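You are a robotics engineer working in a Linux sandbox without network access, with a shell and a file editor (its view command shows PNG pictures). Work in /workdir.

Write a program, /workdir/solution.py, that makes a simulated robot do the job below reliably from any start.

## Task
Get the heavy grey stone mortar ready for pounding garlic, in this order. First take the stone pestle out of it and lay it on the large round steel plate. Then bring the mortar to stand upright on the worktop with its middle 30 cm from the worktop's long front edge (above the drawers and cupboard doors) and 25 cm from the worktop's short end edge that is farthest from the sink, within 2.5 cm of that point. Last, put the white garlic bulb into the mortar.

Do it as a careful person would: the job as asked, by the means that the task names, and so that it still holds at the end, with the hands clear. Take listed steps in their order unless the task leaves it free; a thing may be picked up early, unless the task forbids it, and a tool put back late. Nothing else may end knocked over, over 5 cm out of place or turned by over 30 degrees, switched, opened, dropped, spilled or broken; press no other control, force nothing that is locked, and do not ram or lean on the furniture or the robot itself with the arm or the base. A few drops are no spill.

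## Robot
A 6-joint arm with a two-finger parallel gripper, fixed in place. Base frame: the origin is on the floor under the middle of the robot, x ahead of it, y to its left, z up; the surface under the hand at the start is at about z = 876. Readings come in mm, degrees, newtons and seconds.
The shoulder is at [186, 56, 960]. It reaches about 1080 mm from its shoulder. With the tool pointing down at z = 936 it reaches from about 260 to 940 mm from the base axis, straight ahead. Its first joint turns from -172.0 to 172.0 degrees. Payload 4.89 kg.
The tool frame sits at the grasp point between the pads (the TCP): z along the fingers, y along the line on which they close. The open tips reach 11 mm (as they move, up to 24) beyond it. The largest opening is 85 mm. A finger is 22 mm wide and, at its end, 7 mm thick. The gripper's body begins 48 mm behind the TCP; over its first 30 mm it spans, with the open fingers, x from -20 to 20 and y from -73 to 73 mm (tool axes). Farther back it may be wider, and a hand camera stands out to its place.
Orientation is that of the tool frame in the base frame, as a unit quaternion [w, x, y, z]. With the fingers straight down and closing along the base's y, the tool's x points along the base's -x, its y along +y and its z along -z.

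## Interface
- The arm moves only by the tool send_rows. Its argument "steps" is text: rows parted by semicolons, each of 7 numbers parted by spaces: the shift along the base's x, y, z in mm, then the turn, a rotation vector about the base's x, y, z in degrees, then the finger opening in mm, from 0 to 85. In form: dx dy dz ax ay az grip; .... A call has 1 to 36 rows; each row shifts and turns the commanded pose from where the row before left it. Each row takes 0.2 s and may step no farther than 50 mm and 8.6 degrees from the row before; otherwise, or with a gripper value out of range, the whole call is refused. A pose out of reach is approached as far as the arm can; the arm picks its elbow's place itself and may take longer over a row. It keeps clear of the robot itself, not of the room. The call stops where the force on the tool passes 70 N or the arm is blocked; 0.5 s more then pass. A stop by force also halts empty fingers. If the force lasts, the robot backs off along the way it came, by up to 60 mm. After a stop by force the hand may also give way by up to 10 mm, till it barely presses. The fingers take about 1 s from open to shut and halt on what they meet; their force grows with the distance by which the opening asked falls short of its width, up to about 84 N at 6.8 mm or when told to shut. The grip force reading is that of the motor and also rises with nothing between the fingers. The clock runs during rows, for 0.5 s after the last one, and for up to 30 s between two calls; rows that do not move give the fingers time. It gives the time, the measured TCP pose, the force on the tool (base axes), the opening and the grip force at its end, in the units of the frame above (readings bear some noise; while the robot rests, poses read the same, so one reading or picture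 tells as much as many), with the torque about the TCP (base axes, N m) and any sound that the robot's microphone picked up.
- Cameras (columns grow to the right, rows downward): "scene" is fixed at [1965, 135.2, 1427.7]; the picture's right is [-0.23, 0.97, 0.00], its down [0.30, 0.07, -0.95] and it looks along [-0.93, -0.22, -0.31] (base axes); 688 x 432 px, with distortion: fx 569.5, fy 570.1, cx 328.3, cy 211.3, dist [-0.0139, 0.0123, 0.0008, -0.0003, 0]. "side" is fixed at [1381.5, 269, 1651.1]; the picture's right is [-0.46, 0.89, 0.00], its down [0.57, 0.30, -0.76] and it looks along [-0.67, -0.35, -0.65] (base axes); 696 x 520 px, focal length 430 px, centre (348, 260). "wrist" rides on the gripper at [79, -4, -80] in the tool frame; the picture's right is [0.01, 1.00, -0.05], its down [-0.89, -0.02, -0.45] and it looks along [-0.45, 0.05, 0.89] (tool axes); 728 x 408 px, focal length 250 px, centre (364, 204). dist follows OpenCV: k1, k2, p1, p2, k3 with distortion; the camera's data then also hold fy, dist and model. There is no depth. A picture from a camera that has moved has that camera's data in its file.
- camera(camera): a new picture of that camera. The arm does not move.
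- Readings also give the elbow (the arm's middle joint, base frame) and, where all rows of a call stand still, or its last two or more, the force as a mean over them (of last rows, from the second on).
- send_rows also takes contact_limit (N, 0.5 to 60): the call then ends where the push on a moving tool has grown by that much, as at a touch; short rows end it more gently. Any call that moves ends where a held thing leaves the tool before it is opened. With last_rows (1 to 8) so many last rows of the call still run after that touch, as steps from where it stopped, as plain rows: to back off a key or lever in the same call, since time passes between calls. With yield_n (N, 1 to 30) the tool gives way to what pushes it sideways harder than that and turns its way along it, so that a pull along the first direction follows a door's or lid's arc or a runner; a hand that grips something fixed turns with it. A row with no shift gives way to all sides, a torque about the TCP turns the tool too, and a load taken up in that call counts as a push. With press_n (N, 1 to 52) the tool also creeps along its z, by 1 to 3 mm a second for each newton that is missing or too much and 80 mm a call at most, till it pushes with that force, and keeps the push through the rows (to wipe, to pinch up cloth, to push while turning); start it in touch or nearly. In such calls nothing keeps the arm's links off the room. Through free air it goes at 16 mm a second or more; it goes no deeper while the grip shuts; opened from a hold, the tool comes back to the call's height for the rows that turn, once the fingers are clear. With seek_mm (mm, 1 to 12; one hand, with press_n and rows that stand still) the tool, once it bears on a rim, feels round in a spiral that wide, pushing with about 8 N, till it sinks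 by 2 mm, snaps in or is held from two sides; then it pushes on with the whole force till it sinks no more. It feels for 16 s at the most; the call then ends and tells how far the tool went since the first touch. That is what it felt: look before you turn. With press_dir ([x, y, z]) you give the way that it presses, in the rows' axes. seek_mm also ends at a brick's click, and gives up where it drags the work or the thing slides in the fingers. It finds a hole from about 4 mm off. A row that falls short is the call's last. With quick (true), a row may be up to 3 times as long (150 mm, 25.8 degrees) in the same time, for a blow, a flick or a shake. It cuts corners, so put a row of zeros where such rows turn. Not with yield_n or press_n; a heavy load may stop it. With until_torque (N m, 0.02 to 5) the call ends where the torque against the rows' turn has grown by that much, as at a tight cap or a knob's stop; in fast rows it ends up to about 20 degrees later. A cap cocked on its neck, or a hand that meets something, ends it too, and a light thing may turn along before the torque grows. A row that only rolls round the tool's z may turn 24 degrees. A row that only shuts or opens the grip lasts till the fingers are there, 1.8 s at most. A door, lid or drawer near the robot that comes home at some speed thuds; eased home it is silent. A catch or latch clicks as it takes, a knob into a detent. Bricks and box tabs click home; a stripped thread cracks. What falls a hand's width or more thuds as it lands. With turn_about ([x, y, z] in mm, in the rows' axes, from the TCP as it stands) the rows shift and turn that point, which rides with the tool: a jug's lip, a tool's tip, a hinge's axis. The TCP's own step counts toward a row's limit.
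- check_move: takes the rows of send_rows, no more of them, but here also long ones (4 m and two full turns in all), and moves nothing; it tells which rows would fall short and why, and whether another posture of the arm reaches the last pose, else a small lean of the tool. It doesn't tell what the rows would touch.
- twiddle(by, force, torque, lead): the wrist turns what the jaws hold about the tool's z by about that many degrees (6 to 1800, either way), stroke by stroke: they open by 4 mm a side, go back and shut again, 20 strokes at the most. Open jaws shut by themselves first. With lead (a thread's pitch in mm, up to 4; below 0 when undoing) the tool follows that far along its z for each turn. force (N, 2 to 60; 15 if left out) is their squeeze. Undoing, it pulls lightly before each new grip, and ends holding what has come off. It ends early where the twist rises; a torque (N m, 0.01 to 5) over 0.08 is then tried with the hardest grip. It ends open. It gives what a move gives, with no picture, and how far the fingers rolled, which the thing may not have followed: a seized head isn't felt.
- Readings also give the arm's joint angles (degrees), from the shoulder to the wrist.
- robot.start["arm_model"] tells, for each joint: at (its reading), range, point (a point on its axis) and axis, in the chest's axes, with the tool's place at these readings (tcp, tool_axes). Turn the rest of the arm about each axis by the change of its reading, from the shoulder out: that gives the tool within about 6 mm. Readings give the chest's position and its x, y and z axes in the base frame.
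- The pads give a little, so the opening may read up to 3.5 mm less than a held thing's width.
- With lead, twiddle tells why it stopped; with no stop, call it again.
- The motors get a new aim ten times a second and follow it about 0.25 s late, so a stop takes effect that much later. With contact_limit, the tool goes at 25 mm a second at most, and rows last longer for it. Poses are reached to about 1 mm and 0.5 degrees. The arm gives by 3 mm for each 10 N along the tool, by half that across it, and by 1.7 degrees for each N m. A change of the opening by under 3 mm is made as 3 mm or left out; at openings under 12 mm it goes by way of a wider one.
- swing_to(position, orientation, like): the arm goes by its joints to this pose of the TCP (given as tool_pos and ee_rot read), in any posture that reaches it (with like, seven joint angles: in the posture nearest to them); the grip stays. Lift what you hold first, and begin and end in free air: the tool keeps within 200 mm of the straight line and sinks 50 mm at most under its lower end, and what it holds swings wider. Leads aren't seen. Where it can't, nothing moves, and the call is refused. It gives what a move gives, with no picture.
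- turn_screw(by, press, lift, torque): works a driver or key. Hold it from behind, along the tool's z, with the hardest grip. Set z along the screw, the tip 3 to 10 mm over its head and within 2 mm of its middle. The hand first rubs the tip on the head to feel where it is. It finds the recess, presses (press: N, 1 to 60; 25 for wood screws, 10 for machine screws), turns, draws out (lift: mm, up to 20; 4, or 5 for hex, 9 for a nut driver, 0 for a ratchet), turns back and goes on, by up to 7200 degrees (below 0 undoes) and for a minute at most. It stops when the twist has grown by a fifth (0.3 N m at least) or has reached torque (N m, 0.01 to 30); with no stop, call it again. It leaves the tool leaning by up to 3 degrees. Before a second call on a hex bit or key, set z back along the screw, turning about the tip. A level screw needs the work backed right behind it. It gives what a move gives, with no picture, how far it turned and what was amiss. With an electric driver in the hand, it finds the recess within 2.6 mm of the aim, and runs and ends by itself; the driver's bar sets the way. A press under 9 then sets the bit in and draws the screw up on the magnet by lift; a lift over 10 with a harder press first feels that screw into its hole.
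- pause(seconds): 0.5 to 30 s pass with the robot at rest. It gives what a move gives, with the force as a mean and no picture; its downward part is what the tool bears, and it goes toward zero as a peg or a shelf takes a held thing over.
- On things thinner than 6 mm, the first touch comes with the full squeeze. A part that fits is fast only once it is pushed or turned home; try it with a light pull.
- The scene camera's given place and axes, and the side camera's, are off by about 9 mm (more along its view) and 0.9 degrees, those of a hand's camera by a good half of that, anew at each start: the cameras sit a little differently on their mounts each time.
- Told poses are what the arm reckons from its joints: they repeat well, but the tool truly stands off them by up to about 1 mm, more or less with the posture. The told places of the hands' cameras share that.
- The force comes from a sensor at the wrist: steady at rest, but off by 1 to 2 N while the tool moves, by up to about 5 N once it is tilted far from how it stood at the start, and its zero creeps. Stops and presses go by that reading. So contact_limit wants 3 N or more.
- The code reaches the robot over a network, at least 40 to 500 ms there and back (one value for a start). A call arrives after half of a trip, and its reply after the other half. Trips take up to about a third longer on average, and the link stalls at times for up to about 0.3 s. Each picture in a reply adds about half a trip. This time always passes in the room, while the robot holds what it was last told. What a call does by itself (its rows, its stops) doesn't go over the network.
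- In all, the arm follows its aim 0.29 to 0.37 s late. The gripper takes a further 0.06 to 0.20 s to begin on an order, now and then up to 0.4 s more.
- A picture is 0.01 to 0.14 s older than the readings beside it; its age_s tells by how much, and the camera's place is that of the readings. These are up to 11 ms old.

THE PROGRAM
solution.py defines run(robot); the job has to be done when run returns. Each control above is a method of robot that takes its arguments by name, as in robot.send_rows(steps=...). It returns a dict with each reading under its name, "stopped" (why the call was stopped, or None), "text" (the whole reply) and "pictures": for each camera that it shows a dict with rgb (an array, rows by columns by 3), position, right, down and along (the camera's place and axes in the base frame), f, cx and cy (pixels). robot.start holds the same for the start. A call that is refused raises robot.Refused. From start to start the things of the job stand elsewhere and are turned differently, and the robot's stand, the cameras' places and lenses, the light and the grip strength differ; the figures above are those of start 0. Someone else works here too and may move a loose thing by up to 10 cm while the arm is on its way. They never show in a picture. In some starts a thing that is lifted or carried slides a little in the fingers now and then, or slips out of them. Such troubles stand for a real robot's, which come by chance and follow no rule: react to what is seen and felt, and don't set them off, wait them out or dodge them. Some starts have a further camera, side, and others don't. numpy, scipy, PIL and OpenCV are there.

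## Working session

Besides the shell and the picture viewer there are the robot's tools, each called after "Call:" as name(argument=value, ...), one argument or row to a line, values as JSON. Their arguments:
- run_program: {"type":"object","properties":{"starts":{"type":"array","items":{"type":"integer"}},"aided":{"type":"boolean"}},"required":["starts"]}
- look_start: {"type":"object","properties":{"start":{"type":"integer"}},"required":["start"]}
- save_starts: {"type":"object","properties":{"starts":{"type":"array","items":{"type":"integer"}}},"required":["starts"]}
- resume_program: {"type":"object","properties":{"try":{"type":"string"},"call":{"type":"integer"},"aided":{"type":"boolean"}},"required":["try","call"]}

Start 0 reads:
time: 0.0
tool_pos: [349.5, -319.6, 1212.1]
ee_rot: [-0.002, -0.001, 1.0, 0.001]
ft_force: [0.0, 0.0, 0.0]
torque: [0.0, 0.0, 0.0]
finger_gap: 85.3
finger_force: 0.0
joint angles: [-65.9, -10.0, 0.0, 88.9, 78.7, 90.1, -66.0]
elbow: [35.9, 70.2, 1378.9]
chest position: [0.2, -0.2, 960.0]
chest axes: [[1.0, 0.0, 0.0], [0.0, 1.0, 0.0], [0.0, 0.0, 1.0]]
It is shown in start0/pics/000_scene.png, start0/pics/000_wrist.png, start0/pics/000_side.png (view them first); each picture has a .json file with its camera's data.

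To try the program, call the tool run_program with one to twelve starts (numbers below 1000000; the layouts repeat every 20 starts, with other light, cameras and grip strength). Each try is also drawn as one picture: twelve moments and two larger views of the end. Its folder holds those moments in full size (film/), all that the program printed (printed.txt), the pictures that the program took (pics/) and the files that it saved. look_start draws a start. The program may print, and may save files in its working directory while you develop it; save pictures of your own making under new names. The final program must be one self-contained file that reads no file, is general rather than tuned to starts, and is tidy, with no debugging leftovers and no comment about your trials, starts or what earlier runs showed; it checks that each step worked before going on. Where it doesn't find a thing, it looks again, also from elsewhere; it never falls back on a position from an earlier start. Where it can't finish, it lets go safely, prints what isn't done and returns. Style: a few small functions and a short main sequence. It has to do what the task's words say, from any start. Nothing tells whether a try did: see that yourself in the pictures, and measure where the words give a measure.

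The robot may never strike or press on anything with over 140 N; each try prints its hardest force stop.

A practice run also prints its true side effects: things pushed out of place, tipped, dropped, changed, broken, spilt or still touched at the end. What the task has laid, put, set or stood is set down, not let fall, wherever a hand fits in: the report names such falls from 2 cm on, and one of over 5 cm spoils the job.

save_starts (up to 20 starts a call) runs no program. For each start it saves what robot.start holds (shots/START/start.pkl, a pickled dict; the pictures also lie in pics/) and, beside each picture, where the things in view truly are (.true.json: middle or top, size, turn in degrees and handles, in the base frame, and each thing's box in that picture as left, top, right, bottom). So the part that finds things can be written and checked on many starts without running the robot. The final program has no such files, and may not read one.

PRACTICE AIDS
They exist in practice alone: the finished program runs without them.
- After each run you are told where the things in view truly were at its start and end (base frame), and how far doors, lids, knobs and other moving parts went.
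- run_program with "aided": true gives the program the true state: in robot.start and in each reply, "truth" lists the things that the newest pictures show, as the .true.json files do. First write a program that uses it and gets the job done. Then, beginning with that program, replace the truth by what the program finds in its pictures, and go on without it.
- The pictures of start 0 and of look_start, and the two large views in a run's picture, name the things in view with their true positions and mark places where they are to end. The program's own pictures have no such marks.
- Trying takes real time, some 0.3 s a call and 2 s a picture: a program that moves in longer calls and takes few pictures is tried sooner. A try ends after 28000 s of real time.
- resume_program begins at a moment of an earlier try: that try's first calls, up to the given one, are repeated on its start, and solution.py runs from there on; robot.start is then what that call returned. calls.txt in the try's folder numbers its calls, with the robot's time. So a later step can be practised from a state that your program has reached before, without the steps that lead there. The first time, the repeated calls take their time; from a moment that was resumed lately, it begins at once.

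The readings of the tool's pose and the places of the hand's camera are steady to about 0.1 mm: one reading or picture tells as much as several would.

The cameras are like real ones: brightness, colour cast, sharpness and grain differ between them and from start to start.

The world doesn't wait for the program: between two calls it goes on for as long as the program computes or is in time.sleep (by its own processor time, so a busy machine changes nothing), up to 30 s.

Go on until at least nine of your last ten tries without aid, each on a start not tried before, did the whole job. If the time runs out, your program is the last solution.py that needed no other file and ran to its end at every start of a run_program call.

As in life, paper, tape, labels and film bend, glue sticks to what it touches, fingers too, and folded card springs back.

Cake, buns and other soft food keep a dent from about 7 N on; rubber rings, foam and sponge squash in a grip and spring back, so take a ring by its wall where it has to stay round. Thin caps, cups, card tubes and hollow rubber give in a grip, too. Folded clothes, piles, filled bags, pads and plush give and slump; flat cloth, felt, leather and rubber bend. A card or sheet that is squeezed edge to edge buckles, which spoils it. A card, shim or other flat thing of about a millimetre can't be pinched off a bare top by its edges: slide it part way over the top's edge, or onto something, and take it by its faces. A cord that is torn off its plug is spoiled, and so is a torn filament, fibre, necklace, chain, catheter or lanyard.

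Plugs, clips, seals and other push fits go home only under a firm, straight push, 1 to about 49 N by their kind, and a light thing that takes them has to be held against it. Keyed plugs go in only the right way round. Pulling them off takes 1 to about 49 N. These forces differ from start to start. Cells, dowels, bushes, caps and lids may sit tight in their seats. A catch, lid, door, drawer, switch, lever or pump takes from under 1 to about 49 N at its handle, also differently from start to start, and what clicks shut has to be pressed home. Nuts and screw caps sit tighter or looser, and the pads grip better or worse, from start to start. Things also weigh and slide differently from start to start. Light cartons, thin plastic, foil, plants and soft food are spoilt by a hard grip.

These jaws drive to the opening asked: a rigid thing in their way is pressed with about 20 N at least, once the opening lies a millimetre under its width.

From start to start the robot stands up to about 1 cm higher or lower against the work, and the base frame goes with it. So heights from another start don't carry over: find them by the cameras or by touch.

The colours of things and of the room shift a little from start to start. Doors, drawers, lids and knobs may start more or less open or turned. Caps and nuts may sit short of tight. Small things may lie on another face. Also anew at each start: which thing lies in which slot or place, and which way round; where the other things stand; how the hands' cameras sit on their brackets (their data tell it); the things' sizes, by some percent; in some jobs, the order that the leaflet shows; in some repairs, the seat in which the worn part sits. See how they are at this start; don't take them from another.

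```bash
cd /workdir; ls -laR . | head -50; cat start0/pics/*.json; nproc; python -c "import cv2, scipy, numpy; print(cv2.__version__, scipy.__version__, numpy.__version__)"; pip list 2>/dev/null
```

```text
.:
total 16
drwxr-xr-x  4 agent agent 4096 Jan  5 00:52 .
drwxr-xr-x 22 root  root  4096 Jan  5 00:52 ..
drwxr-xr-x  2 agent agent 4096 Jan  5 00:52 pics
drwxr-xr-x  3 agent agent 4096 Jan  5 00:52 start0

./pics:
total 8
drwxr-xr-x 2 agent agent 4096 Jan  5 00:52 .
drwxr-xr-x 4 agent agent 4096 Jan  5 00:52 ..

./start0:
total 12
drwxr-xr-x 3 agent agent 4096 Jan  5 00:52 .
drwxr-xr-x 4 agent agent 4096 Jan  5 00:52 ..
drwxr-xr-x 2 agent agent 4096 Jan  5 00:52 pics

./start0/pics:
total 1380
drwxr-xr-x 2 agent agent   4096 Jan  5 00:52 .
drwxr-xr-x 3 agent agent   4096 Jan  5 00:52 ..
-rw-r--r-- 1 agent agent    276 Jan  1  1970 000_scene.json
-rw-r--r-- 1 agent agent 388721 Jan  1  1970 000_scene.png
-rw-r--r-- 1 agent agent    196 Jan  1  1970 000_side.json
-rw-r--r-- 1 agent agent 553424 Jan  1  1970 000_side.png
-rw-r--r-- 1 agent agent    198 Jan  1  1970 000_wrist.json
-rw-r--r-- 1 agent agent 445902 Jan  1  1970 000_wrist.png
{"position": [1965.0, 135.2, 1427.7], "right": [-0.2282, 0.9736, 0.0], "down": [0.2973, 0.0697, -0.9522], "along": [-0.9271, -0.2173, -0.3054], "f": 569.5, "cx": 328.3, "cy": 211.3, "fy": 570.1, "dist": [-0.0139, 0.0123, 0.0008, -0.0003, 0], "model": "radial", "age_s": 0.096}{"position": [1381.5, 269.0, 1651.1], "right": [-0.4644, 0.8856, 0.0], "down": [0.5739, 0.3009, -0.7616], "along": [-0.6745, -0.3537, -0.648], "f": 429.8, "cx": 348.0, "cy": 260.0, "age_s": 0.087}{"position": [270.9, -323.8, 1291.0], "right": [-0.0076, 0.9985, 0.0533], "down": [0.8966, -0.0168, 0.4426], "along": [0.4428, 0.0511, -0.8951], "f": 249.5, "cx": 364.0, "cy":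 204.0, "age_s": 0.032}2
4.12.0 1.16.1 2.3.5
```

View /workdir/start0/pics/000_scene.png

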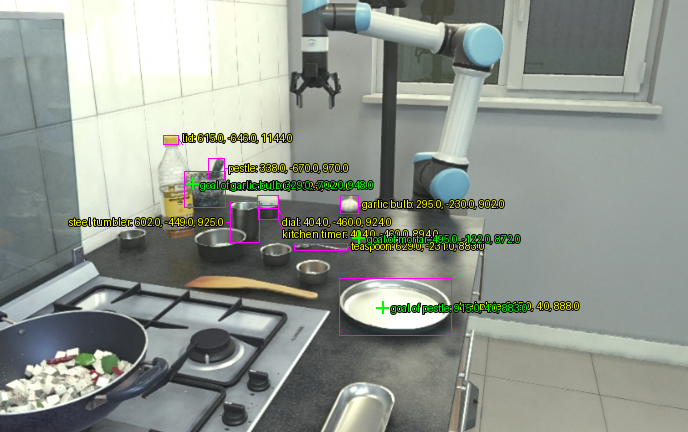

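View /workdir/start0/pics/000_wrist.png

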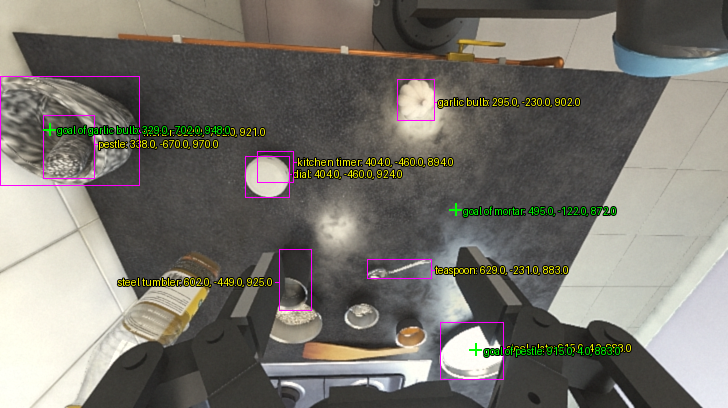

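View /workdir/start0/pics/000_side.png

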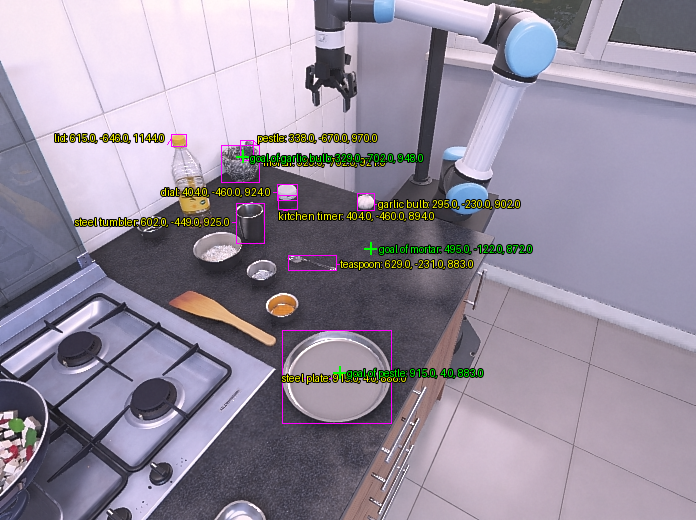

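Call:
save_starts(
  starts=[0,1,2,3,4,5,6,7,8,9,10,11,12,13,14,15,16,17,18,19],
)

```text
shots/0: start.pkl, pics/000_scene.true.json, pics/000_wrist.true.json, pics/000_side.true.json
shots/1: start.pkl, pics/000_scene.true.json, pics/000_wrist.true.json, pics/000_side.true.json
shots/2: start.pkl, pics/000_scene.true.json, pics/000_wrist.true.json, pics/000_side.true.json
shots/3: start.pkl, pics/000_scene.true.json, pics/000_wrist.true.json, pics/000_side.true.json
shots/4: start.pkl, pics/000_scene.true.json, pics/000_wrist.true.json, pics/000_side.true.json
shots/5: start.pkl, pics/000_scene.true.json, pics/000_wrist.true.json, pics/000_side.true.json
shots/6: start.pkl, pics/000_scene.true.json, pics/000_wrist.true.json, pics/000_side.true.json
shots/7: start.pkl, pics/000_scene.true.json, pics/000_wrist.true.json, pics/000_side.true.json
shots/8: start.pkl, pics/000_scene.true.json, pics/000_wrist.true.json, pics/000_side.true.json
shots/9: start.pkl, pics/000_scene.true.json, pics/000_wrist.true.json, pics/000_side.true.json
shots/10: start.pkl, pics/000_scene.true.json, pics/000_wrist.true.json, pics/000_side.true.json
shots/11: start.pkl, pics/000_scene.true.json, pics/000_wrist.true.json, pics/000_side.true.json
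shots/12: start.pkl, pics/000_scene.true.json, pics/000_wrist.true.json, pics/000_side.true.json
shots/13: start.pkl, pics/000_scene.true.json, pics/000_wrist.true.json, pics/000_side.true.json
shots/14: start.pkl, pics/000_scene.true.json, pics/000_wrist.true.json, pics/000_side.true.json
shots/15: start.pkl, pics/000_scene.true.json, pics/000_wrist.true.json, pics/000_side.true.json
shots/16: start.pkl, pics/000_scene.true.json, pics/000_wrist.true.json, pics/000_side.true.json
shots/17: start.pkl, pics/000_scene.true.json, pics/000_wrist.true.json, pics/000_side.true.json
shots/18: start.pkl, pics/000_scene.true.json, pics/000_wrist.true.json, pics/000_side.true.json
shots/19: start.pkl, pics/000_scene.true.json, pics/000_wrist.true.json, pics/000_side.true.json
```

```bash
cd /workdir; ls -R shots/0; cat shots/0/pics/000_side.true.json; echo; python -c "
import pickle
d=pickle.load(open('shots/0/start.pkl','rb'))
for k,v in d.items():
    if k!='pictures': print(k,':',v)
for k,v in d['pictures'].items():
    print(k,{a:(b if a!='rgb' else b.shape) for a,b in v.items()})
"
```

```text
shots/0:
pics
start.pkl

shots/0/pics:
000_scene.json
000_scene.png
000_scene.true.json
000_side.json
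000_side.png
000_side.true.json
000_wrist.json
000_wrist.png
000_wrist.true.json
{"time_s": 0.0, "things": [{"name": "pestle", "centre": [338.0, -670.0, 970.0], "size": [151.0, 39.0, 39.0], "yaw": -108.0, "tilt": 60, "foot_top_z": [895.0, 1045.0], "handles": [[344.0, -653.0, 994.0]], "box": [240, 140, 253, 160]}, {"name": "steel plate", "centre": [915.0, 4.0, 888.0], "size": [224.0, 218.0, 23.0], "yaw": 56.0, "tilt": 0, "foot_top_z": [876.0, 899.0], "box": [282, 330, 391, 423]}, {"name": "mortar", "centre": [329.0, -702.0, 921.0], "size": [130.0, 127.0, 90.0], "yaw": -142.0, "tilt": 0, "foot_top_z": [876.0, 966.0], "box": [221, 145, 259, 182]}, {"name": "worktop right of the hob", "top": [558.0, -436.0, 876.0], "size": [620.0, 660.0], "yaw": 177.0}, {"name": "garlic bulb", "centre": [295.0, -230.0, 902.0], "size": [56.0, 56.0, 51.0], "yaw": -130.0, "tilt": 0, "foot_top_z": [876.0, 928.0], "box": [357, 193, 374, 210]}, {"name": "dial", "centre": [404.0, -460.0, 924.0], "moves": "turns", "axis": [0.0, 0.0, -1.0], "pivot": [404.0, -460.0, 916.0], "now": 0.0, "shut_open": [0.0, 355.0], "box": [277, 184, 297, 200]}, {"name": "kitchen timer", "centre": [404.0, -460.0, 894.0], "size": [62.0, 62.0, 34.0], "yaw": -167.0, "tilt": 0, "foot_top_z": [876.0, 911.0], "box": [278, 195, 297, 209]}, {"name": "steel tumbler", "centre": [602.0, -449.0, 925.0], "size": [76.0, 74.0, 96.0], "yaw": 168.0, "tilt": 0, "foot_top_z": [876.0, 973.0], "box": [236, 203, 264, 243]}, {"name": "lid", "centre": [615.0, -646.0, 1144.0], "size": [37.0, 37.0, 18.0], "yaw": 134.0, "tilt": 0, "foot_top_z": [1135.0, 1153.0], "box": [171, 134, 186, 146]}, {"name": "teaspoon", "centre": [629.0, -231.0, 883.0], "size": [140.0, 29.0, 14.0], "yaw": -79.0, "tilt": 0, "foot_top_z": [876.0, 891.0], "handles": [[625.0,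 -212.0, 883.0]], "box": [288, 255, 336, 270]}]}
stopped : None
text : time: 0.0
tool_pos: [349.5, -319.6, 1212.1]
ee_rot: [-0.002, -0.001, 1.0, 0.001]
ft_force: [0.0, 0.0, 0.0]
torque: [0.0, 0.0, 0.0]
finger_gap: 85.3
finger_force: 0.0
joint angles: [-65.9, -10.0, 0.0, 88.9, 78.7, 90.1, -66.0]
elbow: [35.9, 70.2, 1378.9]
chest position: [0.2, -0.2, 960.0]
chest axes: [[1.0, 0.0, 0.0], [0.0, 1.0, 0.0], [0.0, 0.0, 1.0]]
time : 0.0
tool_pos : [349.5, -319.6, 1212.1]
ee_rot : [-0.002, -0.001, 1.0, 0.001]
ft_force : [0.0, 0.0, 0.0]
torque : [0.0, 0.0, 0.0]
finger_gap : 85.3
finger_force : 0.0
joint angles : [-65.9, -10.0, 0.0, 88.9, 78.7, 90.1, -66.0]
elbow : [35.9, 70.2, 1378.9]
chest position : [0.2, -0.2, 960.0]
chest axes : [[1.0, 0.0, 0.0], [0.0, 1.0, 0.0], [0.0, 0.0, 1.0]]
arm_model : {'at': [-65.87, -10.02, 0.0, 88.87, 78.69, 90.1, -65.97], 'range': [[-170.0, 170.0], [-95.0, 112.0], [0.0, 0.0], [2.0, 164.0], [-66.0, 273.0], [-170.0, 170.0], [-175.0, 175.0]], 'point': [[60.0, 0.0, 0.0], [185.9, 56.4, 0.0], [185.9, 56.4, 0.0], [36.2, 70.4, 418.5], [193.4, -280.6, 494.3], [309.3, -228.7, 494.3], [349.9, -319.8, 394.1]], 'axis': [[0.0, 0.0, 1.0], [0.9126, 0.4088, 0.0], [0.0, 0.0, 0.0], [0.9126, 0.4088, 0.0], [-0.9126, -0.4088, 0.0], [-0.4088, 0.9126, 0.0028], [-0.0028, 0.0018, -1.0]], 'slides': [False, False, False, False, False, False, False], 'tcp': [349.5, -319.6, 252.0], 'tool_axes': [[-1.0, -0.0017, 0.0027], [-0.0017, 1.0, 0.0018], [-0.0028, 0.0018, -1.0]]}
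scene {'position': array([1965. ,  135.2, 1427.7]), 'right': array([-0.2282,  0.9736,  0.    ]), 'down': array([ 0.2973,  0.0697, -0.9522]), 'along': array([-0.9271, -0.2173, -0.3054]), 'f': 569.5, 'cx': 328.3, 'cy': 211.3, 'fy': 570.1, 'dist': array([-0.0139,  0.0123,  0.0008, -0.0003,  0.    ]), 'model': 'radial', 'age_s': 0.096, 'rgb': (432, 688, 3)}
wrist {'position': array([ 270.9, -323.8, 1291. ]), 'right': array([-0.0076,  0.9985,  0.0533]), 'down': array([ 0.8966, -0.0168,  0.4426]), 'along': array([ 0.4428,  0.0511, -0.8951]), 'f': 249.5, 'cx': 364.0, 'cy': 204.0, 'age_s': 0.032, 'rgb': (408, 728, 3)}
side {'position': array([1381.5,  269. , 1651.1]), 'right': array([-0.4644,  0.8856,  0.    ]), 'down': array([ 0.5739,  0.3009, -0.7616]), 'along': array([-0.6745, -0.3537, -0.648 ]), 'f': 429.8, 'cx': 348.0, 'cy': 260.0, 'age_s': 0.087, 'rgb': (520, 696, 3)}
```

```bash
cd /workdir; cat > util.py <<'E'
import pickle, json, glob, numpy as np, cv2
def load(s): return pickle.load(open(f'shots/{s}/start.pkl','rb'))
def truth(s):
    T={}
    for f in glob.glob(f'shots/{s}/pics/*.true.json'):
        for t in json.load(open(f))['things']: T[t['name']]=t
    return T
def montage(ims,cols,w=None):
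    h0=max(i.shape[0] for i in ims); w0=max(i.shape[1] for i in ims)
    rows=(len(ims)+cols-1)//cols
    M=np.zeros((rows*h0,cols*w0,3),np.uint8)
    for k,i in enumerate(ims):
        if i.ndim==2: i=np.dstack([i]*3)
        M[k//cols*h0:k//cols*h0+i.shape[0],k%cols*w0:k%cols*w0+i.shape[1]]=i
    if w: M=cv2.resize(M,(w,int(M.shape[0]*w/M.shape[1])),interpolation=cv2.INTER_AREA)
    return M
def save(n,i): cv2.imwrite(n,i[...,::-1] if i.ndim==3 else i)
E
mkdir -p v; python -c "
from util import *
for s in range(20):
    d=load(s);T=truth(s)
    print(s,d['tool_pos'],d['ee_rot'],list(d['pictures']),d['chest position'],[ (p['rgb'].shape[:2],p['f'],p['position'].tolist()) for p in d['pictures'].values()])
    for n,t in T.items(): print('    ',n,{k:v for k,v in t.items() if k in('centre','top','size','yaw','tilt','foot_top_z','handles')})
for c in ['scene','wrist','side']:
  for h in range(2):
    ims=[]
    for s in range(h*10,h*10+10):
        d=load(s)
        if c in d['pictures']:
            i=d['pictures'][c]['rgb'].copy(); cv2.putText(i,str(s),(10,30),0,1,(255,0,0),2); ims.append(i)
    save(f'v/{c}{h}.png',montage(ims,3))
"
```

```text
0 [349.5, -319.6, 1212.1] [-0.002, -0.001, 1.0, 0.001] ['scene', 'wrist', 'side'] [0.2, -0.2, 960.0] [((432, 688), 569.5, [1965.0, 135.2, 1427.7]), ((408, 728), 249.5, [270.9, -323.8, 1291.0]), ((520, 696), 429.8, [1381.5, 269.0, 1651.1])]
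     pestle {'centre': [338.0, -670.0, 970.0], 'size': [151.0, 39.0, 39.0], 'yaw': -108.0, 'tilt': 60, 'foot_top_z': [895.0, 1045.0], 'handles': [[344.0, -653.0, 994.0]]}
     steel plate {'centre': [915.0, 4.0, 888.0], 'size': [224.0, 218.0, 23.0], 'yaw': 56.0, 'tilt': 0, 'foot_top_z': [876.0, 899.0]}
     mortar {'centre': [329.0, -702.0, 921.0], 'size': [130.0, 127.0, 90.0], 'yaw': -142.0, 'tilt': 0, 'foot_top_z': [876.0, 966.0]}
     worktop right of the hob {'top': [558.0, -436.0, 876.0], 'size': [620.0, 660.0], 'yaw': 177.0}
     garlic bulb {'centre': [295.0, -230.0, 902.0], 'size': [56.0, 56.0, 51.0], 'yaw': -130.0, 'tilt': 0, 'foot_top_z': [876.0, 928.0]}
     dial {'centre': [404.0, -460.0, 924.0]}
     kitchen timer {'centre': [404.0, -460.0, 894.0], 'size': [62.0, 62.0, 34.0], 'yaw': -167.0, 'tilt': 0, 'foot_top_z': [876.0, 911.0]}
     steel tumbler {'centre': [602.0, -449.0, 925.0], 'size': [76.0, 74.0, 96.0], 'yaw': 168.0, 'tilt': 0, 'foot_top_z': [876.0, 973.0]}
     lid {'centre': [615.0, -646.0, 1144.0], 'size': [37.0, 37.0, 18.0], 'yaw': 134.0, 'tilt': 0, 'foot_top_z': [1135.0, 1153.0]}
     teaspoon {'centre': [629.0, -231.0, 883.0], 'size': [140.0, 29.0, 14.0], 'yaw': -79.0, 'tilt': 0, 'foot_top_z': [876.0, 891.0], 'handles': [[625.0, -212.0, 883.0]]}
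1 [470.4, 57.7, 1271.5] [0.0, -0.001, 1.0, 0.0] ['scene', 'wrist', 'side'] [0.1, -0.1, 960.0] [((432, 688), 557.9, [1598.6, -79.4, 1411.3]), ((408, 728), 249.6, [390.8, 58.3, 1350.3]), ((520, 696), 553.6, [11.3, -477.5, 1927.7])]
     pestle {'centre': [493.0, -568.0, 961.0], 'size': [151.0, 39.0, 39.0], 'yaw': -107.0, 'tilt': 59, 'foot_top_z': [886.0, 1036.0], 'handles': [[499.0, -550.0, 985.0]]}
     steel plate {'centre': [803.0, 183.0, 879.0], 'size': [224.0, 218.0, 23.0], 'yaw': 88.0, 'tilt': 0, 'foot_top_z': [868.0, 891.0]}
     mortar {'centre': [468.0, -591.0, 913.0], 'size': [130.0, 127.0, 90.0], 'yaw': -142.0, 'tilt': 0, 'foot_top_z': [868.0, 958.0]}
     worktop right of the hob {'top': [657.0, -306.0, 868.0], 'size': [620.0, 660.0], 'yaw': -174.0}
     garlic bulb {'centre': [615.0, -128.0, 893.0], 'size': [56.0, 56.0, 51.0], 'yaw': 44.0, 'tilt': 0, 'foot_top_z': [868.0, 919.0]}
2 [471.1, -53.6, 1256.8] [0.0, 0.0, 1.0, 0.0] ['scene', 'wrist', 'side'] [-0.1, 0.1, 960.0] [((432, 688), 445.9, [762.3, 665.1, 1454.5]), ((408, 728), 243.7, [394.8, -52.8, 1332.8]), ((520, 696), 452.0, [704.9, 313.8, 1930.6])]
     pestle {'centre': [424.0, -629.0, 967.0], 'size': [151.0, 39.0, 39.0], 'yaw': -144.0, 'tilt': 60, 'foot_top_z': [891.0, 1042.0], 'handles': [[439.0, -618.0, 991.0]]}
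     steel plate {'centre': [872.0, 12.0, 884.0], 'size': [224.0, 218.0, 23.0], 'yaw': 178.0, 'tilt': 0, 'foot_top_z': [873.0, 896.0]}
     mortar {'centre': [396.0, -649.0, 918.0], 'size': [130.0, 127.0, 90.0], 'yaw': -170.0, 'tilt': 0, 'foot_top_z': [873.0, 963.0]}
     worktop right of the hob {'top': [622.0, -461.0, 873.0], 'size': [620.0, 660.0], 'yaw': 176.0}
     garlic bulb {'centre': [535.0, -301.0, 899.0], 'size': [56.0, 56.0, 51.0], 'yaw': 53.0, 'tilt': 0, 'foot_top_z': [873.0, 924.0]}
3 [458.3, -257.6, 1252.5] [0.0, 0.001, 1.0, 0.001] ['scene', 'wrist', 'side'] [-0.0, 0.1, 960.0] [((432, 688), 515.2, [221.8, -905.1, 1307.2]), ((408, 728), 260.3, [382.2, -251.7, 1326.7]), ((520, 696), 714.3, [1825.2, 574.1, 1972.6])]
     pestle {'centre': [843.0, -494.0, 962.0], 'size': [151.0, 39.0, 39.0], 'yaw': -72.0, 'tilt': 60, 'foot_top_z': [887.0, 1037.0], 'handles': [[837.0, -476.0, 986.0]]}
     steel plate {'centre': [893.0, 422.0, 880.0], 'size': [224.0, 218.0, 23.0], 'yaw': -35.0, 'tilt': 0, 'foot_top_z': [868.0, 891.0]}
     mortar {'centre': [853.0, -526.0, 913.0], 'size': [130.0, 127.0, 90.0], 'yaw': -98.0, 'tilt': 0, 'foot_top_z': [868.0, 958.0]}
     worktop right of the hob {'top': [879.0, -195.0, 868.0], 'size': [620.0, 660.0], 'yaw': -138.0}
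     garlic bulb {'centre': [723.0, -245.0, 894.0], 'size': [56.0, 56.0, 51.0], 'yaw': -69.0, 'tilt': 0, 'foot_top_z': [868.0, 920.0]}
4 [187.9, -408.7, 1249.8] [0.0, 0.0, 1.0, 0.001] ['scene', 'wrist', 'side'] [-0.0, 0.2, 960.2] [((432, 688), 563.8, [-386.1, -645.3, 1339.3]), ((408, 728), 221.8, [107.4, -402.8, 1327.2]), ((520, 696), 569.5, [1405.8, -128.0, 1866.0])]
     pestle {'centre': [458.0, -582.0, 966.0], 'size': [151.0, 39.0, 39.0], 'yaw': -104.0, 'tilt': 60, 'foot_top_z': [891.0, 1042.0], 'handles': [[462.0, -564.0, 990.0]]}
     steel plate {'centre': [877.0, 188.0, 884.0], 'size': [224.0, 218.0, 23.0], 'yaw': -161.0, 'tilt': 0, 'foot_top_z': [873.0, 896.0]}
     mortar {'centre': [450.0, -616.0, 918.0], 'size': [130.0, 127.0, 90.0], 'yaw': -129.0, 'tilt': 0, 'foot_top_z': [873.0, 963.0]}
     worktop right of the hob {'top': [638.0, -325.0, 873.0], 'size': [620.0, 660.0], 'yaw': -175.0}
     garlic bulb {'centre': [337.0, -113.0, 898.0], 'size': [56.0, 56.0, 51.0], 'yaw': -120.0, 'tilt': 0, 'foot_top_z': [873.0, 924.0]}
     dial {'centre': [487.0, -360.0, 920.0]}
5 [556.0, -70.4, 1211.0] [0.0, 0.0, 1.0, 0.0] ['scene', 'wrist', 'side'] [0.1, 0.0, 960.1] [((432, 688), 563.8, [661.7, 1351.0, 1755.6]), ((408, 728), 234.8, [479.4, -67.2, 1289.6]), ((520, 696), 564.8, [-121.7, -497.8, 1883.4])]
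     pestle {'centre': [386.0, -710.0, 960.0], 'size': [151.0, 39.0, 39.0], 'yaw': -157.0, 'tilt': 60, 'foot_top_z': [885.0, 1035.0], 'handles': [[403.0, -703.0, 984.0]]}
     steel plate {'centre': [881.0, -52.0, 878.0], 'size': [224.0, 218.0, 23.0], 'yaw': -33.0, 'tilt': 0, 'foot_top_z': [867.0, 890.0]}
     mortar {'centre': [363.0, -735.0, 912.0], 'size': [130.0, 127.0, 90.0], 'yaw': -152.0, 'tilt': 0, 'foot_top_z': [867.0, 957.0]}
     worktop right of the hob {'top': [595.0, -494.0, 867.0], 'size': [620.0, 660.0], 'yaw': 175.0}
     garlic bulb {'centre': [438.0, -374.0, 892.0], 'size': [56.0, 56.0, 51.0], 'yaw': 58.0, 'tilt': 0, 'foot_top_z': [867.0, 918.0]}
6 [466.3, 86.2, 1280.6] [0.0, 0.0, 1.0, 0.0] ['scene', 'wrist', 'side'] [-0.2, 0.0, 959.9] [((432, 688), 465.3, [931.0, 796.9, 1261.0]), ((408, 728), 272.5, [389.7, 80.7, 1354.6]), ((520, 696), 714.3, [1718.2, -461.2, 1897.2])]
     pestle {'centre': [456.0, -603.0, 972.0], 'size': [151.0, 39.0, 39.0], 'yaw': -145.0, 'tilt': 57, 'foot_top_z': [899.0, 1046.0], 'handles': [[473.0, -592.0, 995.0]]}
     steel plate {'centre': [769.0, 155.0, 892.0], 'size': [224.0, 218.0, 23.0], 'yaw': -154.0, 'tilt': 0, 'foot_top_z': [880.0, 903.0]}
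     mortar {'centre': [430.0, -621.0, 925.0], 'size': [130.0, 127.0, 90.0], 'yaw': -157.0, 'tilt': 0, 'foot_top_z': [880.0, 970.0]}
     worktop right of the hob {'top': [626.0, -352.0, 880.0], 'size': [620.0, 660.0], 'yaw': -179.0}
     garlic bulb {'centre': [335.0, -174.0, 906.0], 'size': [56.0, 56.0, 51.0], 'yaw': 150.0, 'tilt': 0, 'foot_top_z': [880.0, 932.0]}
7 [473.7, -26.4, 1256.6] [0.0, 0.0, 1.0, 0.0] ['scene', 'wrist', 'side'] [-0.2, 0.0, 960.0] [((432, 688), 529.5, [-506.3, -425.6, 1275.4]), ((408, 728), 271.6, [395.4, -20.5, 1331.5]), ((520, 696), 714.3, [1310.3, -521.3, 2179.8])]
     pestle {'centre': [331.0, -706.0, 958.0], 'size': [151.0, 39.0, 39.0], 'yaw': -137.0, 'tilt': 59, 'foot_top_z': [883.0, 1033.0], 'handles': [[345.0, -694.0, 982.0]]}
     steel plate {'centre': [756.0, -39.0, 876.0], 'size': [224.0, 218.0, 23.0], 'yaw': -14.0, 'tilt': 0, 'foot_top_z': [865.0, 888.0]}
     mortar {'centre': [298.0, -714.0, 910.0], 'size': [130.0, 127.0, 90.0], 'yaw': -175.0, 'tilt': 0, 'foot_top_z': [865.0, 955.0]}
     worktop right of the hob {'top': [541.0, -454.0, 865.0], 'size': [620.0, 660.0], 'yaw': 174.0}
     garlic bulb {'centre': [416.0, -291.0, 891.0], 'size': [56.0, 56.0, 51.0], 'yaw': 14.0, 'tilt': 0, 'foot_top_z': [865.0, 916.0]}
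8 [413.8, -227.2, 1245.8] [0.002, 0.0, 1.0, 0.001] ['scene', 'wrist', 'side'] [-0.1, 0.1, 960.1] [((432, 688), 555.6, [1564.6, -278.7, 1451.1]), ((408, 728), 234.3, [337.5, -231.4, 1319.3]), ((520, 696), 569.9, [1168.4, -516.0, 1893.3])]
     pestle {'centre': [448.0, -582.0, 959.0], 'size': [151.0, 39.0, 39.0], 'yaw': -124.0, 'tilt': 60, 'foot_top_z': [884.0, 1034.0], 'handles': [[459.0, -567.0, 983.0]]}
     steel plate {'centre': [820.0, 98.0, 877.0], 'size': [224.0, 218.0, 23.0], 'yaw': -168.0, 'tilt': 0, 'foot_top_z': [866.0, 889.0]}
     mortar {'centre': [429.0, -610.0, 911.0], 'size': [130.0, 127.0, 90.0], 'yaw': -150.0, 'tilt': 0, 'foot_top_z': [866.0, 956.0]}
     worktop right of the hob {'top': [683.0, -358.0, 866.0], 'size': [620.0, 660.0], 'yaw': -177.0}
     garlic bulb {'centre': [395.0, -421.0, 891.0], 'size': [56.0, 56.0, 51.0], 'yaw': 138.0, 'tilt': 0, 'foot_top_z': [866.0, 917.0]}
     dial {'centre': [482.0, -405.0, 913.0]}
     steel tumbler {'centre': [603.0, -336.0, 914.0], 'size': [76.0, 74.0, 96.0], 'yaw': -145.0, 'tilt': 0, 'foot_top_z': [866.0, 962.0]}
     kitchen timer {'centre': [482.0, -405.0, 883.0], 'size': [62.0, 62.0, 34.0], 'yaw': 147.0, 'tilt': 0, 'foot_top_z': [866.0, 900.0]}
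9 [130.0, -459.2, 1207.1] [0.0, 0.0, 1.0, 0.0] ['scene', 'wrist', 'side'] [0.1, 0.2, 959.8] [((432, 688), 558.3, [2333.1, -504.6, 1732.2]), ((408, 728), 226.4, [46.8, -455.1, 1281.4]), ((520, 696), 714.3, [1511.8, -622.9, 2173.4])]
     pestle {'centre': [372.0, -619.0, 962.0], 'size': [151.0, 39.0, 39.0], 'yaw': -145.0, 'tilt': 57, 'foot_top_z': [887.0, 1037.0], 'handles': [[388.0, -608.0, 985.0]]}
     steel plate {'centre': [950.0, 88.0, 882.0], 'size': [224.0, 218.0, 23.0], 'yaw': -5.0, 'tilt': 0, 'foot_top_z': [870.0, 893.0]}
     mortar {'centre': [353.0, -646.0, 915.0], 'size': [130.0, 127.0, 90.0], 'yaw': -156.0, 'tilt': 0, 'foot_top_z': [870.0, 960.0]}
     worktop right of the hob {'top': [622.0, -423.0, 870.0], 'size': [620.0, 660.0], 'yaw': 178.0}
     garlic bulb {'centre': [335.0, -152.0, 896.0], 'size': [56.0, 56.0, 51.0], 'yaw': -84.0, 'tilt': 0, 'foot_top_z': [870.0, 921.0]}
     dial {'centre': [438.0, -454.0, 918.0]}
     kitchen timer {'centre': [438.0, -454.0, 887.0], 'size': [62.0, 62.0, 34.0], 'yaw': -175.0, 'tilt': 0, 'foot_top_z': [870.0, 905.0]}
10 [324.0, -348.0, 1270.7] [0.0, 0.0, 1.0, 0.0] ['scene', 'wrist', 'side'] [-0.0, -0.1, 960.1] [((432, 688), 569.5, [370.9, 1209.1, 1495.6]), ((408, 728), 263.9, [242.8, -346.0, 1350.4]), ((520, 696), 714.3, [408.5, 1311.5, 2178.7])]
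     pestle {'centre': [486.0, -563.0, 960.0], 'size': [151.0, 39.0, 39.0], 'yaw': -138.0, 'tilt': 59, 'foot_top_z': [886.0, 1035.0], 'handles': [[500.0, -551.0, 984.0]]}
     steel plate {'centre': [768.0, 220.0, 879.0], 'size': [224.0, 218.0, 23.0], 'yaw': 64.0, 'tilt': 0, 'foot_top_z': [867.0, 890.0]}
     mortar {'centre': [469.0, -592.0, 912.0], 'size': [130.0, 127.0, 90.0], 'yaw': -157.0, 'tilt': 0, 'foot_top_z': [867.0, 957.0]}
     worktop right of the hob {'top': [640.0, -302.0, 867.0], 'size': [620.0, 660.0], 'yaw': -174.0}
     garlic bulb {'centre': [479.0, -211.0, 893.0], 'size': [56.0, 56.0, 51.0], 'yaw': -134.0, 'tilt': 0, 'foot_top_z': [867.0, 918.0]}
     lid {'centre': [689.0, -500.0, 1135.0], 'size': [37.0, 37.0, 18.0], 'yaw': -165.0, 'tilt': 0, 'foot_top_z': [1126.0, 1144.0]}
     dial {'centre': [587.0, -364.0, 915.0]}
11 [460.5, 106.9, 1283.5] [0.0, 0.0, 1.0, 0.0] ['scene', 'wrist', 'side'] [0.1, 0.2, 959.9] [((432, 688), 530.7, [480.9, 874.7, 1293.8]), ((408, 728), 229.2, [379.8, 109.8, 1359.0]), ((520, 696), 484.2, [35.4, -558.0, 1959.1])]
     pestle {'centre': [483.0, -630.0, 966.0], 'size': [151.0, 39.0, 39.0], 'yaw': -127.0, 'tilt': 60, 'foot_top_z': [891.0, 1041.0], 'handles': [[494.0, -616.0, 990.0]]}
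     steel plate {'centre': [944.0, 146.0, 884.0], 'size': [224.0, 218.0, 23.0], 'yaw': -144.0, 'tilt': 0, 'foot_top_z': [872.0, 895.0]}
     mortar {'centre': [462.0, -658.0, 917.0], 'size': [130.0, 127.0, 90.0], 'yaw': -153.0, 'tilt': 0, 'foot_top_z': [872.0, 962.0]}
     worktop right of the hob {'top': [642.0, -353.0, 872.0], 'size': [620.0, 660.0], 'yaw': -176.0}
     garlic bulb {'centre': [574.0, -310.0, 898.0], 'size': [56.0, 56.0, 51.0], 'yaw': 171.0, 'tilt': 0, 'foot_top_z': [872.0, 924.0]}
12 [477.8, -263.6, 1197.2] [0.0, 0.0, 1.0, 0.0] ['scene', 'wrist', 'side'] [0.2, 0.0, 959.9] [((432, 688), 569.5, [1648.8, -106.4, 1319.1]), ((408, 728), 255.5, [398.3, -259.6, 1274.8]), ((520, 696), 486.5, [1327.3, -23.8, 1858.4])]
     pestle {'centre': [421.0, -591.0, 966.0], 'size': [151.0, 39.0, 39.0], 'yaw': -116.0, 'tilt': 60, 'foot_top_z': [891.0, 1041.0], 'handles': [[429.0, -575.0, 990.0]]}
     steel plate {'centre': [876.0, 121.0, 884.0], 'size': [224.0, 218.0, 23.0], 'yaw': -173.0, 'tilt': 0, 'foot_top_z': [872.0, 895.0]}
     mortar {'centre': [406.0, -623.0, 917.0], 'size': [130.0, 127.0, 90.0], 'yaw': -142.0, 'tilt': 0, 'foot_top_z': [872.0, 962.0]}
     worktop right of the hob {'top': [642.0, -371.0, 872.0], 'size': [620.0, 660.0], 'yaw': -179.0}
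     garlic bulb {'centre': [514.0, -269.0, 898.0], 'size': [56.0, 56.0, 51.0], 'yaw': -100.0, 'tilt': 0, 'foot_top_z': [872.0, 924.0]}
     dial {'centre': [492.0, -401.0, 920.0]}
     steel tumbler {'centre': [616.0, -355.0, 921.0], 'size': [76.0, 74.0, 96.0], 'yaw': -161.0, 'tilt': 0, 'foot_top_z': [872.0, 969.0]}
     kitchen timer {'centre': [492.0, -401.0, 890.0], 'size': [62.0, 62.0, 34.0], 'yaw': -156.0, 'tilt': 0, 'foot_top_z': [872.0, 907.0]}
     teaspoon {'centre': [699.0, -151.0, 880.0], 'size': [140.0, 29.0, 14.0], 'yaw': -62.0, 'tilt': 0, 'foot_top_z': [872.0, 887.0], 'handles': [[690.0, -134.0, 879.0]]}
     steel cup of salt {'centre': [780.0, -271.0, 891.0], 'size': [76.0, 74.0, 37.0], 'yaw': 144.0, 'tilt': 0, 'foot_top_z': [872.0, 909.0]}
     steel bowl of grated coconut {'centre': [773.0, -409.0, 899.0], 'size': [128.0, 125.0, 52.0], 'yaw': -150.0, 'tilt': 0, 'foot_top_z': [872.0, 925.0]}
13 [473.1, 33.0, 1258.1] [0.0, -0.001, 1.0, 0.0] ['scene', 'wrist', 'side'] [-0.0, -0.1, 960.1] [((432, 688), 529.2, [1584.2, 71.3, 1431.9]), ((408, 728), 260.0, [390.4, 33.1, 1331.4]), ((520, 696), 577.8, [1306.4, -283.4, 1895.1])]
     pestle {'centre': [427.0, -574.0, 960.0], 'size': [151.0, 39.0, 39.0], 'yaw': -111.0, 'tilt': 60, 'foot_top_z': [884.0, 1035.0], 'handles': [[434.0, -558.0, 984.0]]}
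     steel plate {'centre': [830.0, 160.0, 878.0], 'size': [224.0, 218.0, 23.0], 'yaw': -11.0, 'tilt': 0, 'foot_top_z': [866.0, 889.0]}
     mortar {'centre': [414.0, -607.0, 911.0], 'size': [130.0, 127.0, 90.0], 'yaw': -137.0, 'tilt': 0, 'foot_top_z': [866.0, 956.0]}
     worktop right of the hob {'top': [655.0, -337.0, 866.0], 'size': [620.0, 660.0], 'yaw': -175.0}
     garlic bulb {'centre': [353.0, -81.0, 892.0], 'size': [56.0, 56.0, 51.0], 'yaw': 68.0, 'tilt': 0, 'foot_top_z': [866.0, 917.0]}
14 [68.8, -469.4, 1201.9] [0.0, 0.0, 1.0, 0.0] ['scene', 'wrist', 'side'] [0.0, -0.1, 960.1] [((432, 688), 563.8, [1971.3, -717.2, 1404.5]), ((408, 728), 235.4, [-9.3, -472.1, 1281.8]), ((520, 696), 506.1, [673.5, 446.0, 1944.6])]
     pestle {'centre': [378.0, -607.0, 964.0], 'size': [151.0, 39.0, 39.0], 'yaw': -132.0, 'tilt': 56, 'foot_top_z': [890.0, 1037.0], 'handles': [[391.0, -592.0, 986.0]]}
     steel plate {'centre': [976.0, 29.0, 883.0], 'size': [224.0, 218.0, 23.0], 'yaw': 84.0, 'tilt': 0, 'foot_top_z': [872.0, 895.0]}
     mortar {'centre': [358.0, -632.0, 917.0], 'size': [130.0, 127.0, 90.0], 'yaw': -135.0, 'tilt': 0, 'foot_top_z': [872.0, 962.0]}
     worktop right of the hob {'top': [585.0, -456.0, 872.0], 'size': [620.0, 660.0], 'yaw': 176.0}
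     garlic bulb {'centre': [317.0, -156.0, 897.0], 'size': [56.0, 56.0, 51.0], 'yaw': -76.0, 'tilt': 0, 'foot_top_z': [872.0, 923.0]}
15 [436.2, -186.3, 1254.0] [-0.001, -0.001, 1.0, -0.001] ['scene', 'wrist', 'side'] [-0.1, -0.2, 960.1] [((432, 688), 426.6, [711.5, 720.7, 1475.3]), ((408, 728), 220.8, [360.0, -185.6, 1329.7]), ((520, 696), 714.3, [1866.3, -172.3, 2295.5])]
     pestle {'centre': [491.0, -520.0, 962.0], 'size': [151.0, 39.0, 39.0], 'yaw': -153.0, 'tilt': 57, 'foot_top_z': [888.0, 1036.0], 'handles': [[509.0, -511.0, 984.0]]}
     steel plate {'centre': [768.0, 137.0, 881.0], 'size': [224.0, 218.0, 23.0], 'yaw': -89.0, 'tilt': 0, 'foot_top_z': [870.0, 893.0]}
     mortar {'centre': [467.0, -542.0, 915.0], 'size': [130.0, 127.0, 90.0], 'yaw': -159.0, 'tilt': 0, 'foot_top_z': [870.0, 960.0]}
     worktop right of the hob {'top': [654.0, -327.0, 870.0], 'size': [620.0, 660.0], 'yaw': -176.0}
     garlic bulb {'centre': [382.0, -238.0, 895.0], 'size': [56.0, 56.0, 51.0], 'yaw': 83.0, 'tilt': 0, 'foot_top_z': [870.0, 921.0]}
     dial {'centre': [609.0, -304.0, 918.0]}
     kitchen timer {'centre': [609.0, -304.0, 887.0], 'size': [62.0, 62.0, 34.0], 'yaw': 137.0, 'tilt': 0, 'foot_top_z': [870.0, 904.0]}
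16 [293.5, -364.1, 1179.5] [0.0, 0.0, 1.0, 0.0] ['scene', 'wrist', 'side'] [0.2, -0.0, 960.0] [((432, 688), 572.9, [-368.7, -642.4, 1279.3]), ((408, 728), 232.3, [209.9, -363.4, 1253.6]), ((520, 696), 569.5, [1276.3, -469.4, 1861.5])]
     pestle {'centre': [472.0, -548.0, 961.0], 'size': [151.0, 39.0, 39.0], 'yaw': -103.0, 'tilt': 57, 'foot_top_z': [887.0, 1035.0], 'handles': [[477.0, -529.0, 984.0]]}
     steel plate {'centre': [782.0, 171.0, 881.0], 'size': [224.0, 218.0, 23.0], 'yaw': -65.0, 'tilt': 0, 'foot_top_z': [869.0, 892.0]}
     mortar {'centre': [454.0, -574.0, 914.0], 'size': [130.0, 127.0, 90.0], 'yaw': -157.0, 'tilt': 0, 'foot_top_z': [869.0, 959.0]}
     worktop right of the hob {'top': [636.0, -361.0, 869.0], 'size': [620.0, 660.0], 'yaw': -174.0}
     garlic bulb {'centre': [337.0, -374.0, 895.0], 'size': [56.0, 56.0, 51.0], 'yaw': 38.0, 'tilt': 0, 'foot_top_z': [869.0, 921.0]}
     dial {'centre': [517.0, -387.0, 917.0]}
     kitchen timer {'centre': [517.0, -387.0, 887.0], 'size': [62.0, 62.0, 34.0], 'yaw': 136.0, 'tilt': 0, 'foot_top_z': [869.0, 904.0]}
     steel tumbler {'centre': [609.0, -331.0, 918.0], 'size': [76.0, 74.0, 96.0], 'yaw': -126.0, 'tilt': 0, 'foot_top_z': [869.0, 966.0]}
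17 [366.4, -301.6, 1210.1] [-0.001, -0.001, 1.0, 0.001] ['scene', 'wrist', 'side'] [-0.1, -0.0, 959.9] [((432, 688), 491.8, [1536.3, 69.4, 1437.5]), ((408, 728), 259.4, [289.3, -300.2, 1284.0]), ((520, 696), 714.3, [1646.7, -401.8, 1995.9])]
     pestle {'centre': [420.0, -543.0, 971.0], 'size': [151.0, 39.0, 39.0], 'yaw': -109.0, 'tilt': 60, 'foot_top_z': [895.0, 1046.0], 'handles': [[427.0, -526.0, 995.0]]}
     steel plate {'centre': [813.0, 119.0, 888.0], 'size': [224.0, 218.0, 23.0], 'yaw': -169.0, 'tilt': 0, 'foot_top_z': [877.0, 900.0]}
     mortar {'centre': [409.0, -576.0, 922.0], 'size': [130.0, 127.0, 90.0], 'yaw': -135.0, 'tilt': 0, 'foot_top_z': [877.0, 967.0]}
     worktop right of the hob {'top': [608.0, -373.0, 877.0], 'size': [620.0, 660.0], 'yaw': -179.0}
     garlic bulb {'centre': [507.0, -268.0, 903.0], 'size': [56.0, 56.0, 51.0], 'yaw': 42.0, 'tilt': 0, 'foot_top_z': [877.0, 928.0]}
     dial {'centre': [444.0, -354.0, 925.0]}
     kitchen timer {'centre': [444.0, -354.0, 894.0], 'size': [62.0, 62.0, 34.0], 'yaw': 135.0, 'tilt': 0, 'foot_top_z': [877.0, 911.0]}
     lid {'centre': [666.0, -578.0, 1144.0], 'size': [37.0, 37.0, 18.0], 'yaw': -144.0, 'tilt': 0, 'foot_top_z': [1135.0, 1153.0]}
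     steel tumbler {'centre': [668.0, -386.0, 925.0], 'size': [76.0, 74.0, 96.0], 'yaw': 148.0, 'tilt': 0, 'foot_top_z': [877.0, 973.0]}
18 [181.2, -445.0, 1210.2] [0.0, -0.001, 1.0, -0.001] ['scene', 'wrist', 'side'] [-0.1, -0.0, 959.9] [((432, 688), 563.1, [1612.3, -377.5, 1316.1]), ((408, 728), 227.1, [104.7, -449.8, 1283.3]), ((520, 696), 613.2, [1497.6, 361.9, 1914.5])]
     pestle {'centre': [426.0, -649.0, 959.0], 'size': [151.0, 39.0, 39.0], 'yaw': -100.0, 'tilt': 57, 'foot_top_z': [885.0, 1033.0], 'handles': [[430.0, -630.0, 982.0]]}
     steel plate {'centre': [848.0, 14.0, 878.0], 'size': [224.0, 218.0, 23.0], 'yaw': -99.0, 'tilt': 0, 'foot_top_z': [867.0, 890.0]}
     mortar {'centre': [426.0, -681.0, 912.0], 'size': [130.0, 127.0, 90.0], 'yaw': -134.0, 'tilt': 0, 'foot_top_z': [867.0, 957.0]}
     worktop right of the hob {'top': [667.0, -439.0, 867.0], 'size': [620.0, 660.0], 'yaw': 179.0}
     garlic bulb {'centre': [421.0, -113.0, 892.0], 'size': [56.0, 56.0, 51.0], 'yaw': -110.0, 'tilt': 0, 'foot_top_z': [867.0, 918.0]}
19 [142.8, -506.4, 1197.9] [0.0, 0.0, 1.0, 0.0] ['scene', 'wrist', 'side'] [0.1, -0.0, 959.9] [((432, 688), 501.3, [415.7, 846.4, 1478.4]), ((408, 728), 241.0, [66.8, -506.2, 1271.7]), ((520, 696), 714.3, [1540.9, -7.4, 2144.9])]
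     pestle {'centre': [471.0, -564.0, 967.0], 'size': [151.0, 39.0, 39.0], 'yaw': -130.0, 'tilt': 60, 'foot_top_z': [892.0, 1042.0], 'handles': [[483.0, -551.0, 991.0]]}
     steel plate {'centre': [821.0, 187.0, 885.0], 'size': [224.0, 218.0, 23.0], 'yaw': 21.0, 'tilt': 0, 'foot_top_z': [873.0, 896.0]}
     mortar {'centre': [449.0, -591.0, 918.0], 'size': [130.0, 127.0, 90.0], 'yaw': -156.0, 'tilt': 0, 'foot_top_z': [873.0, 963.0]}
     worktop right of the hob {'top': [663.0, -330.0, 873.0], 'size': [620.0, 660.0], 'yaw': -173.0}
     garlic bulb {'centre': [423.0, -376.0, 899.0], 'size': [56.0, 56.0, 51.0], 'yaw': 39.0, 'tilt': 0, 'foot_top_z': [873.0, 925.0]}
```

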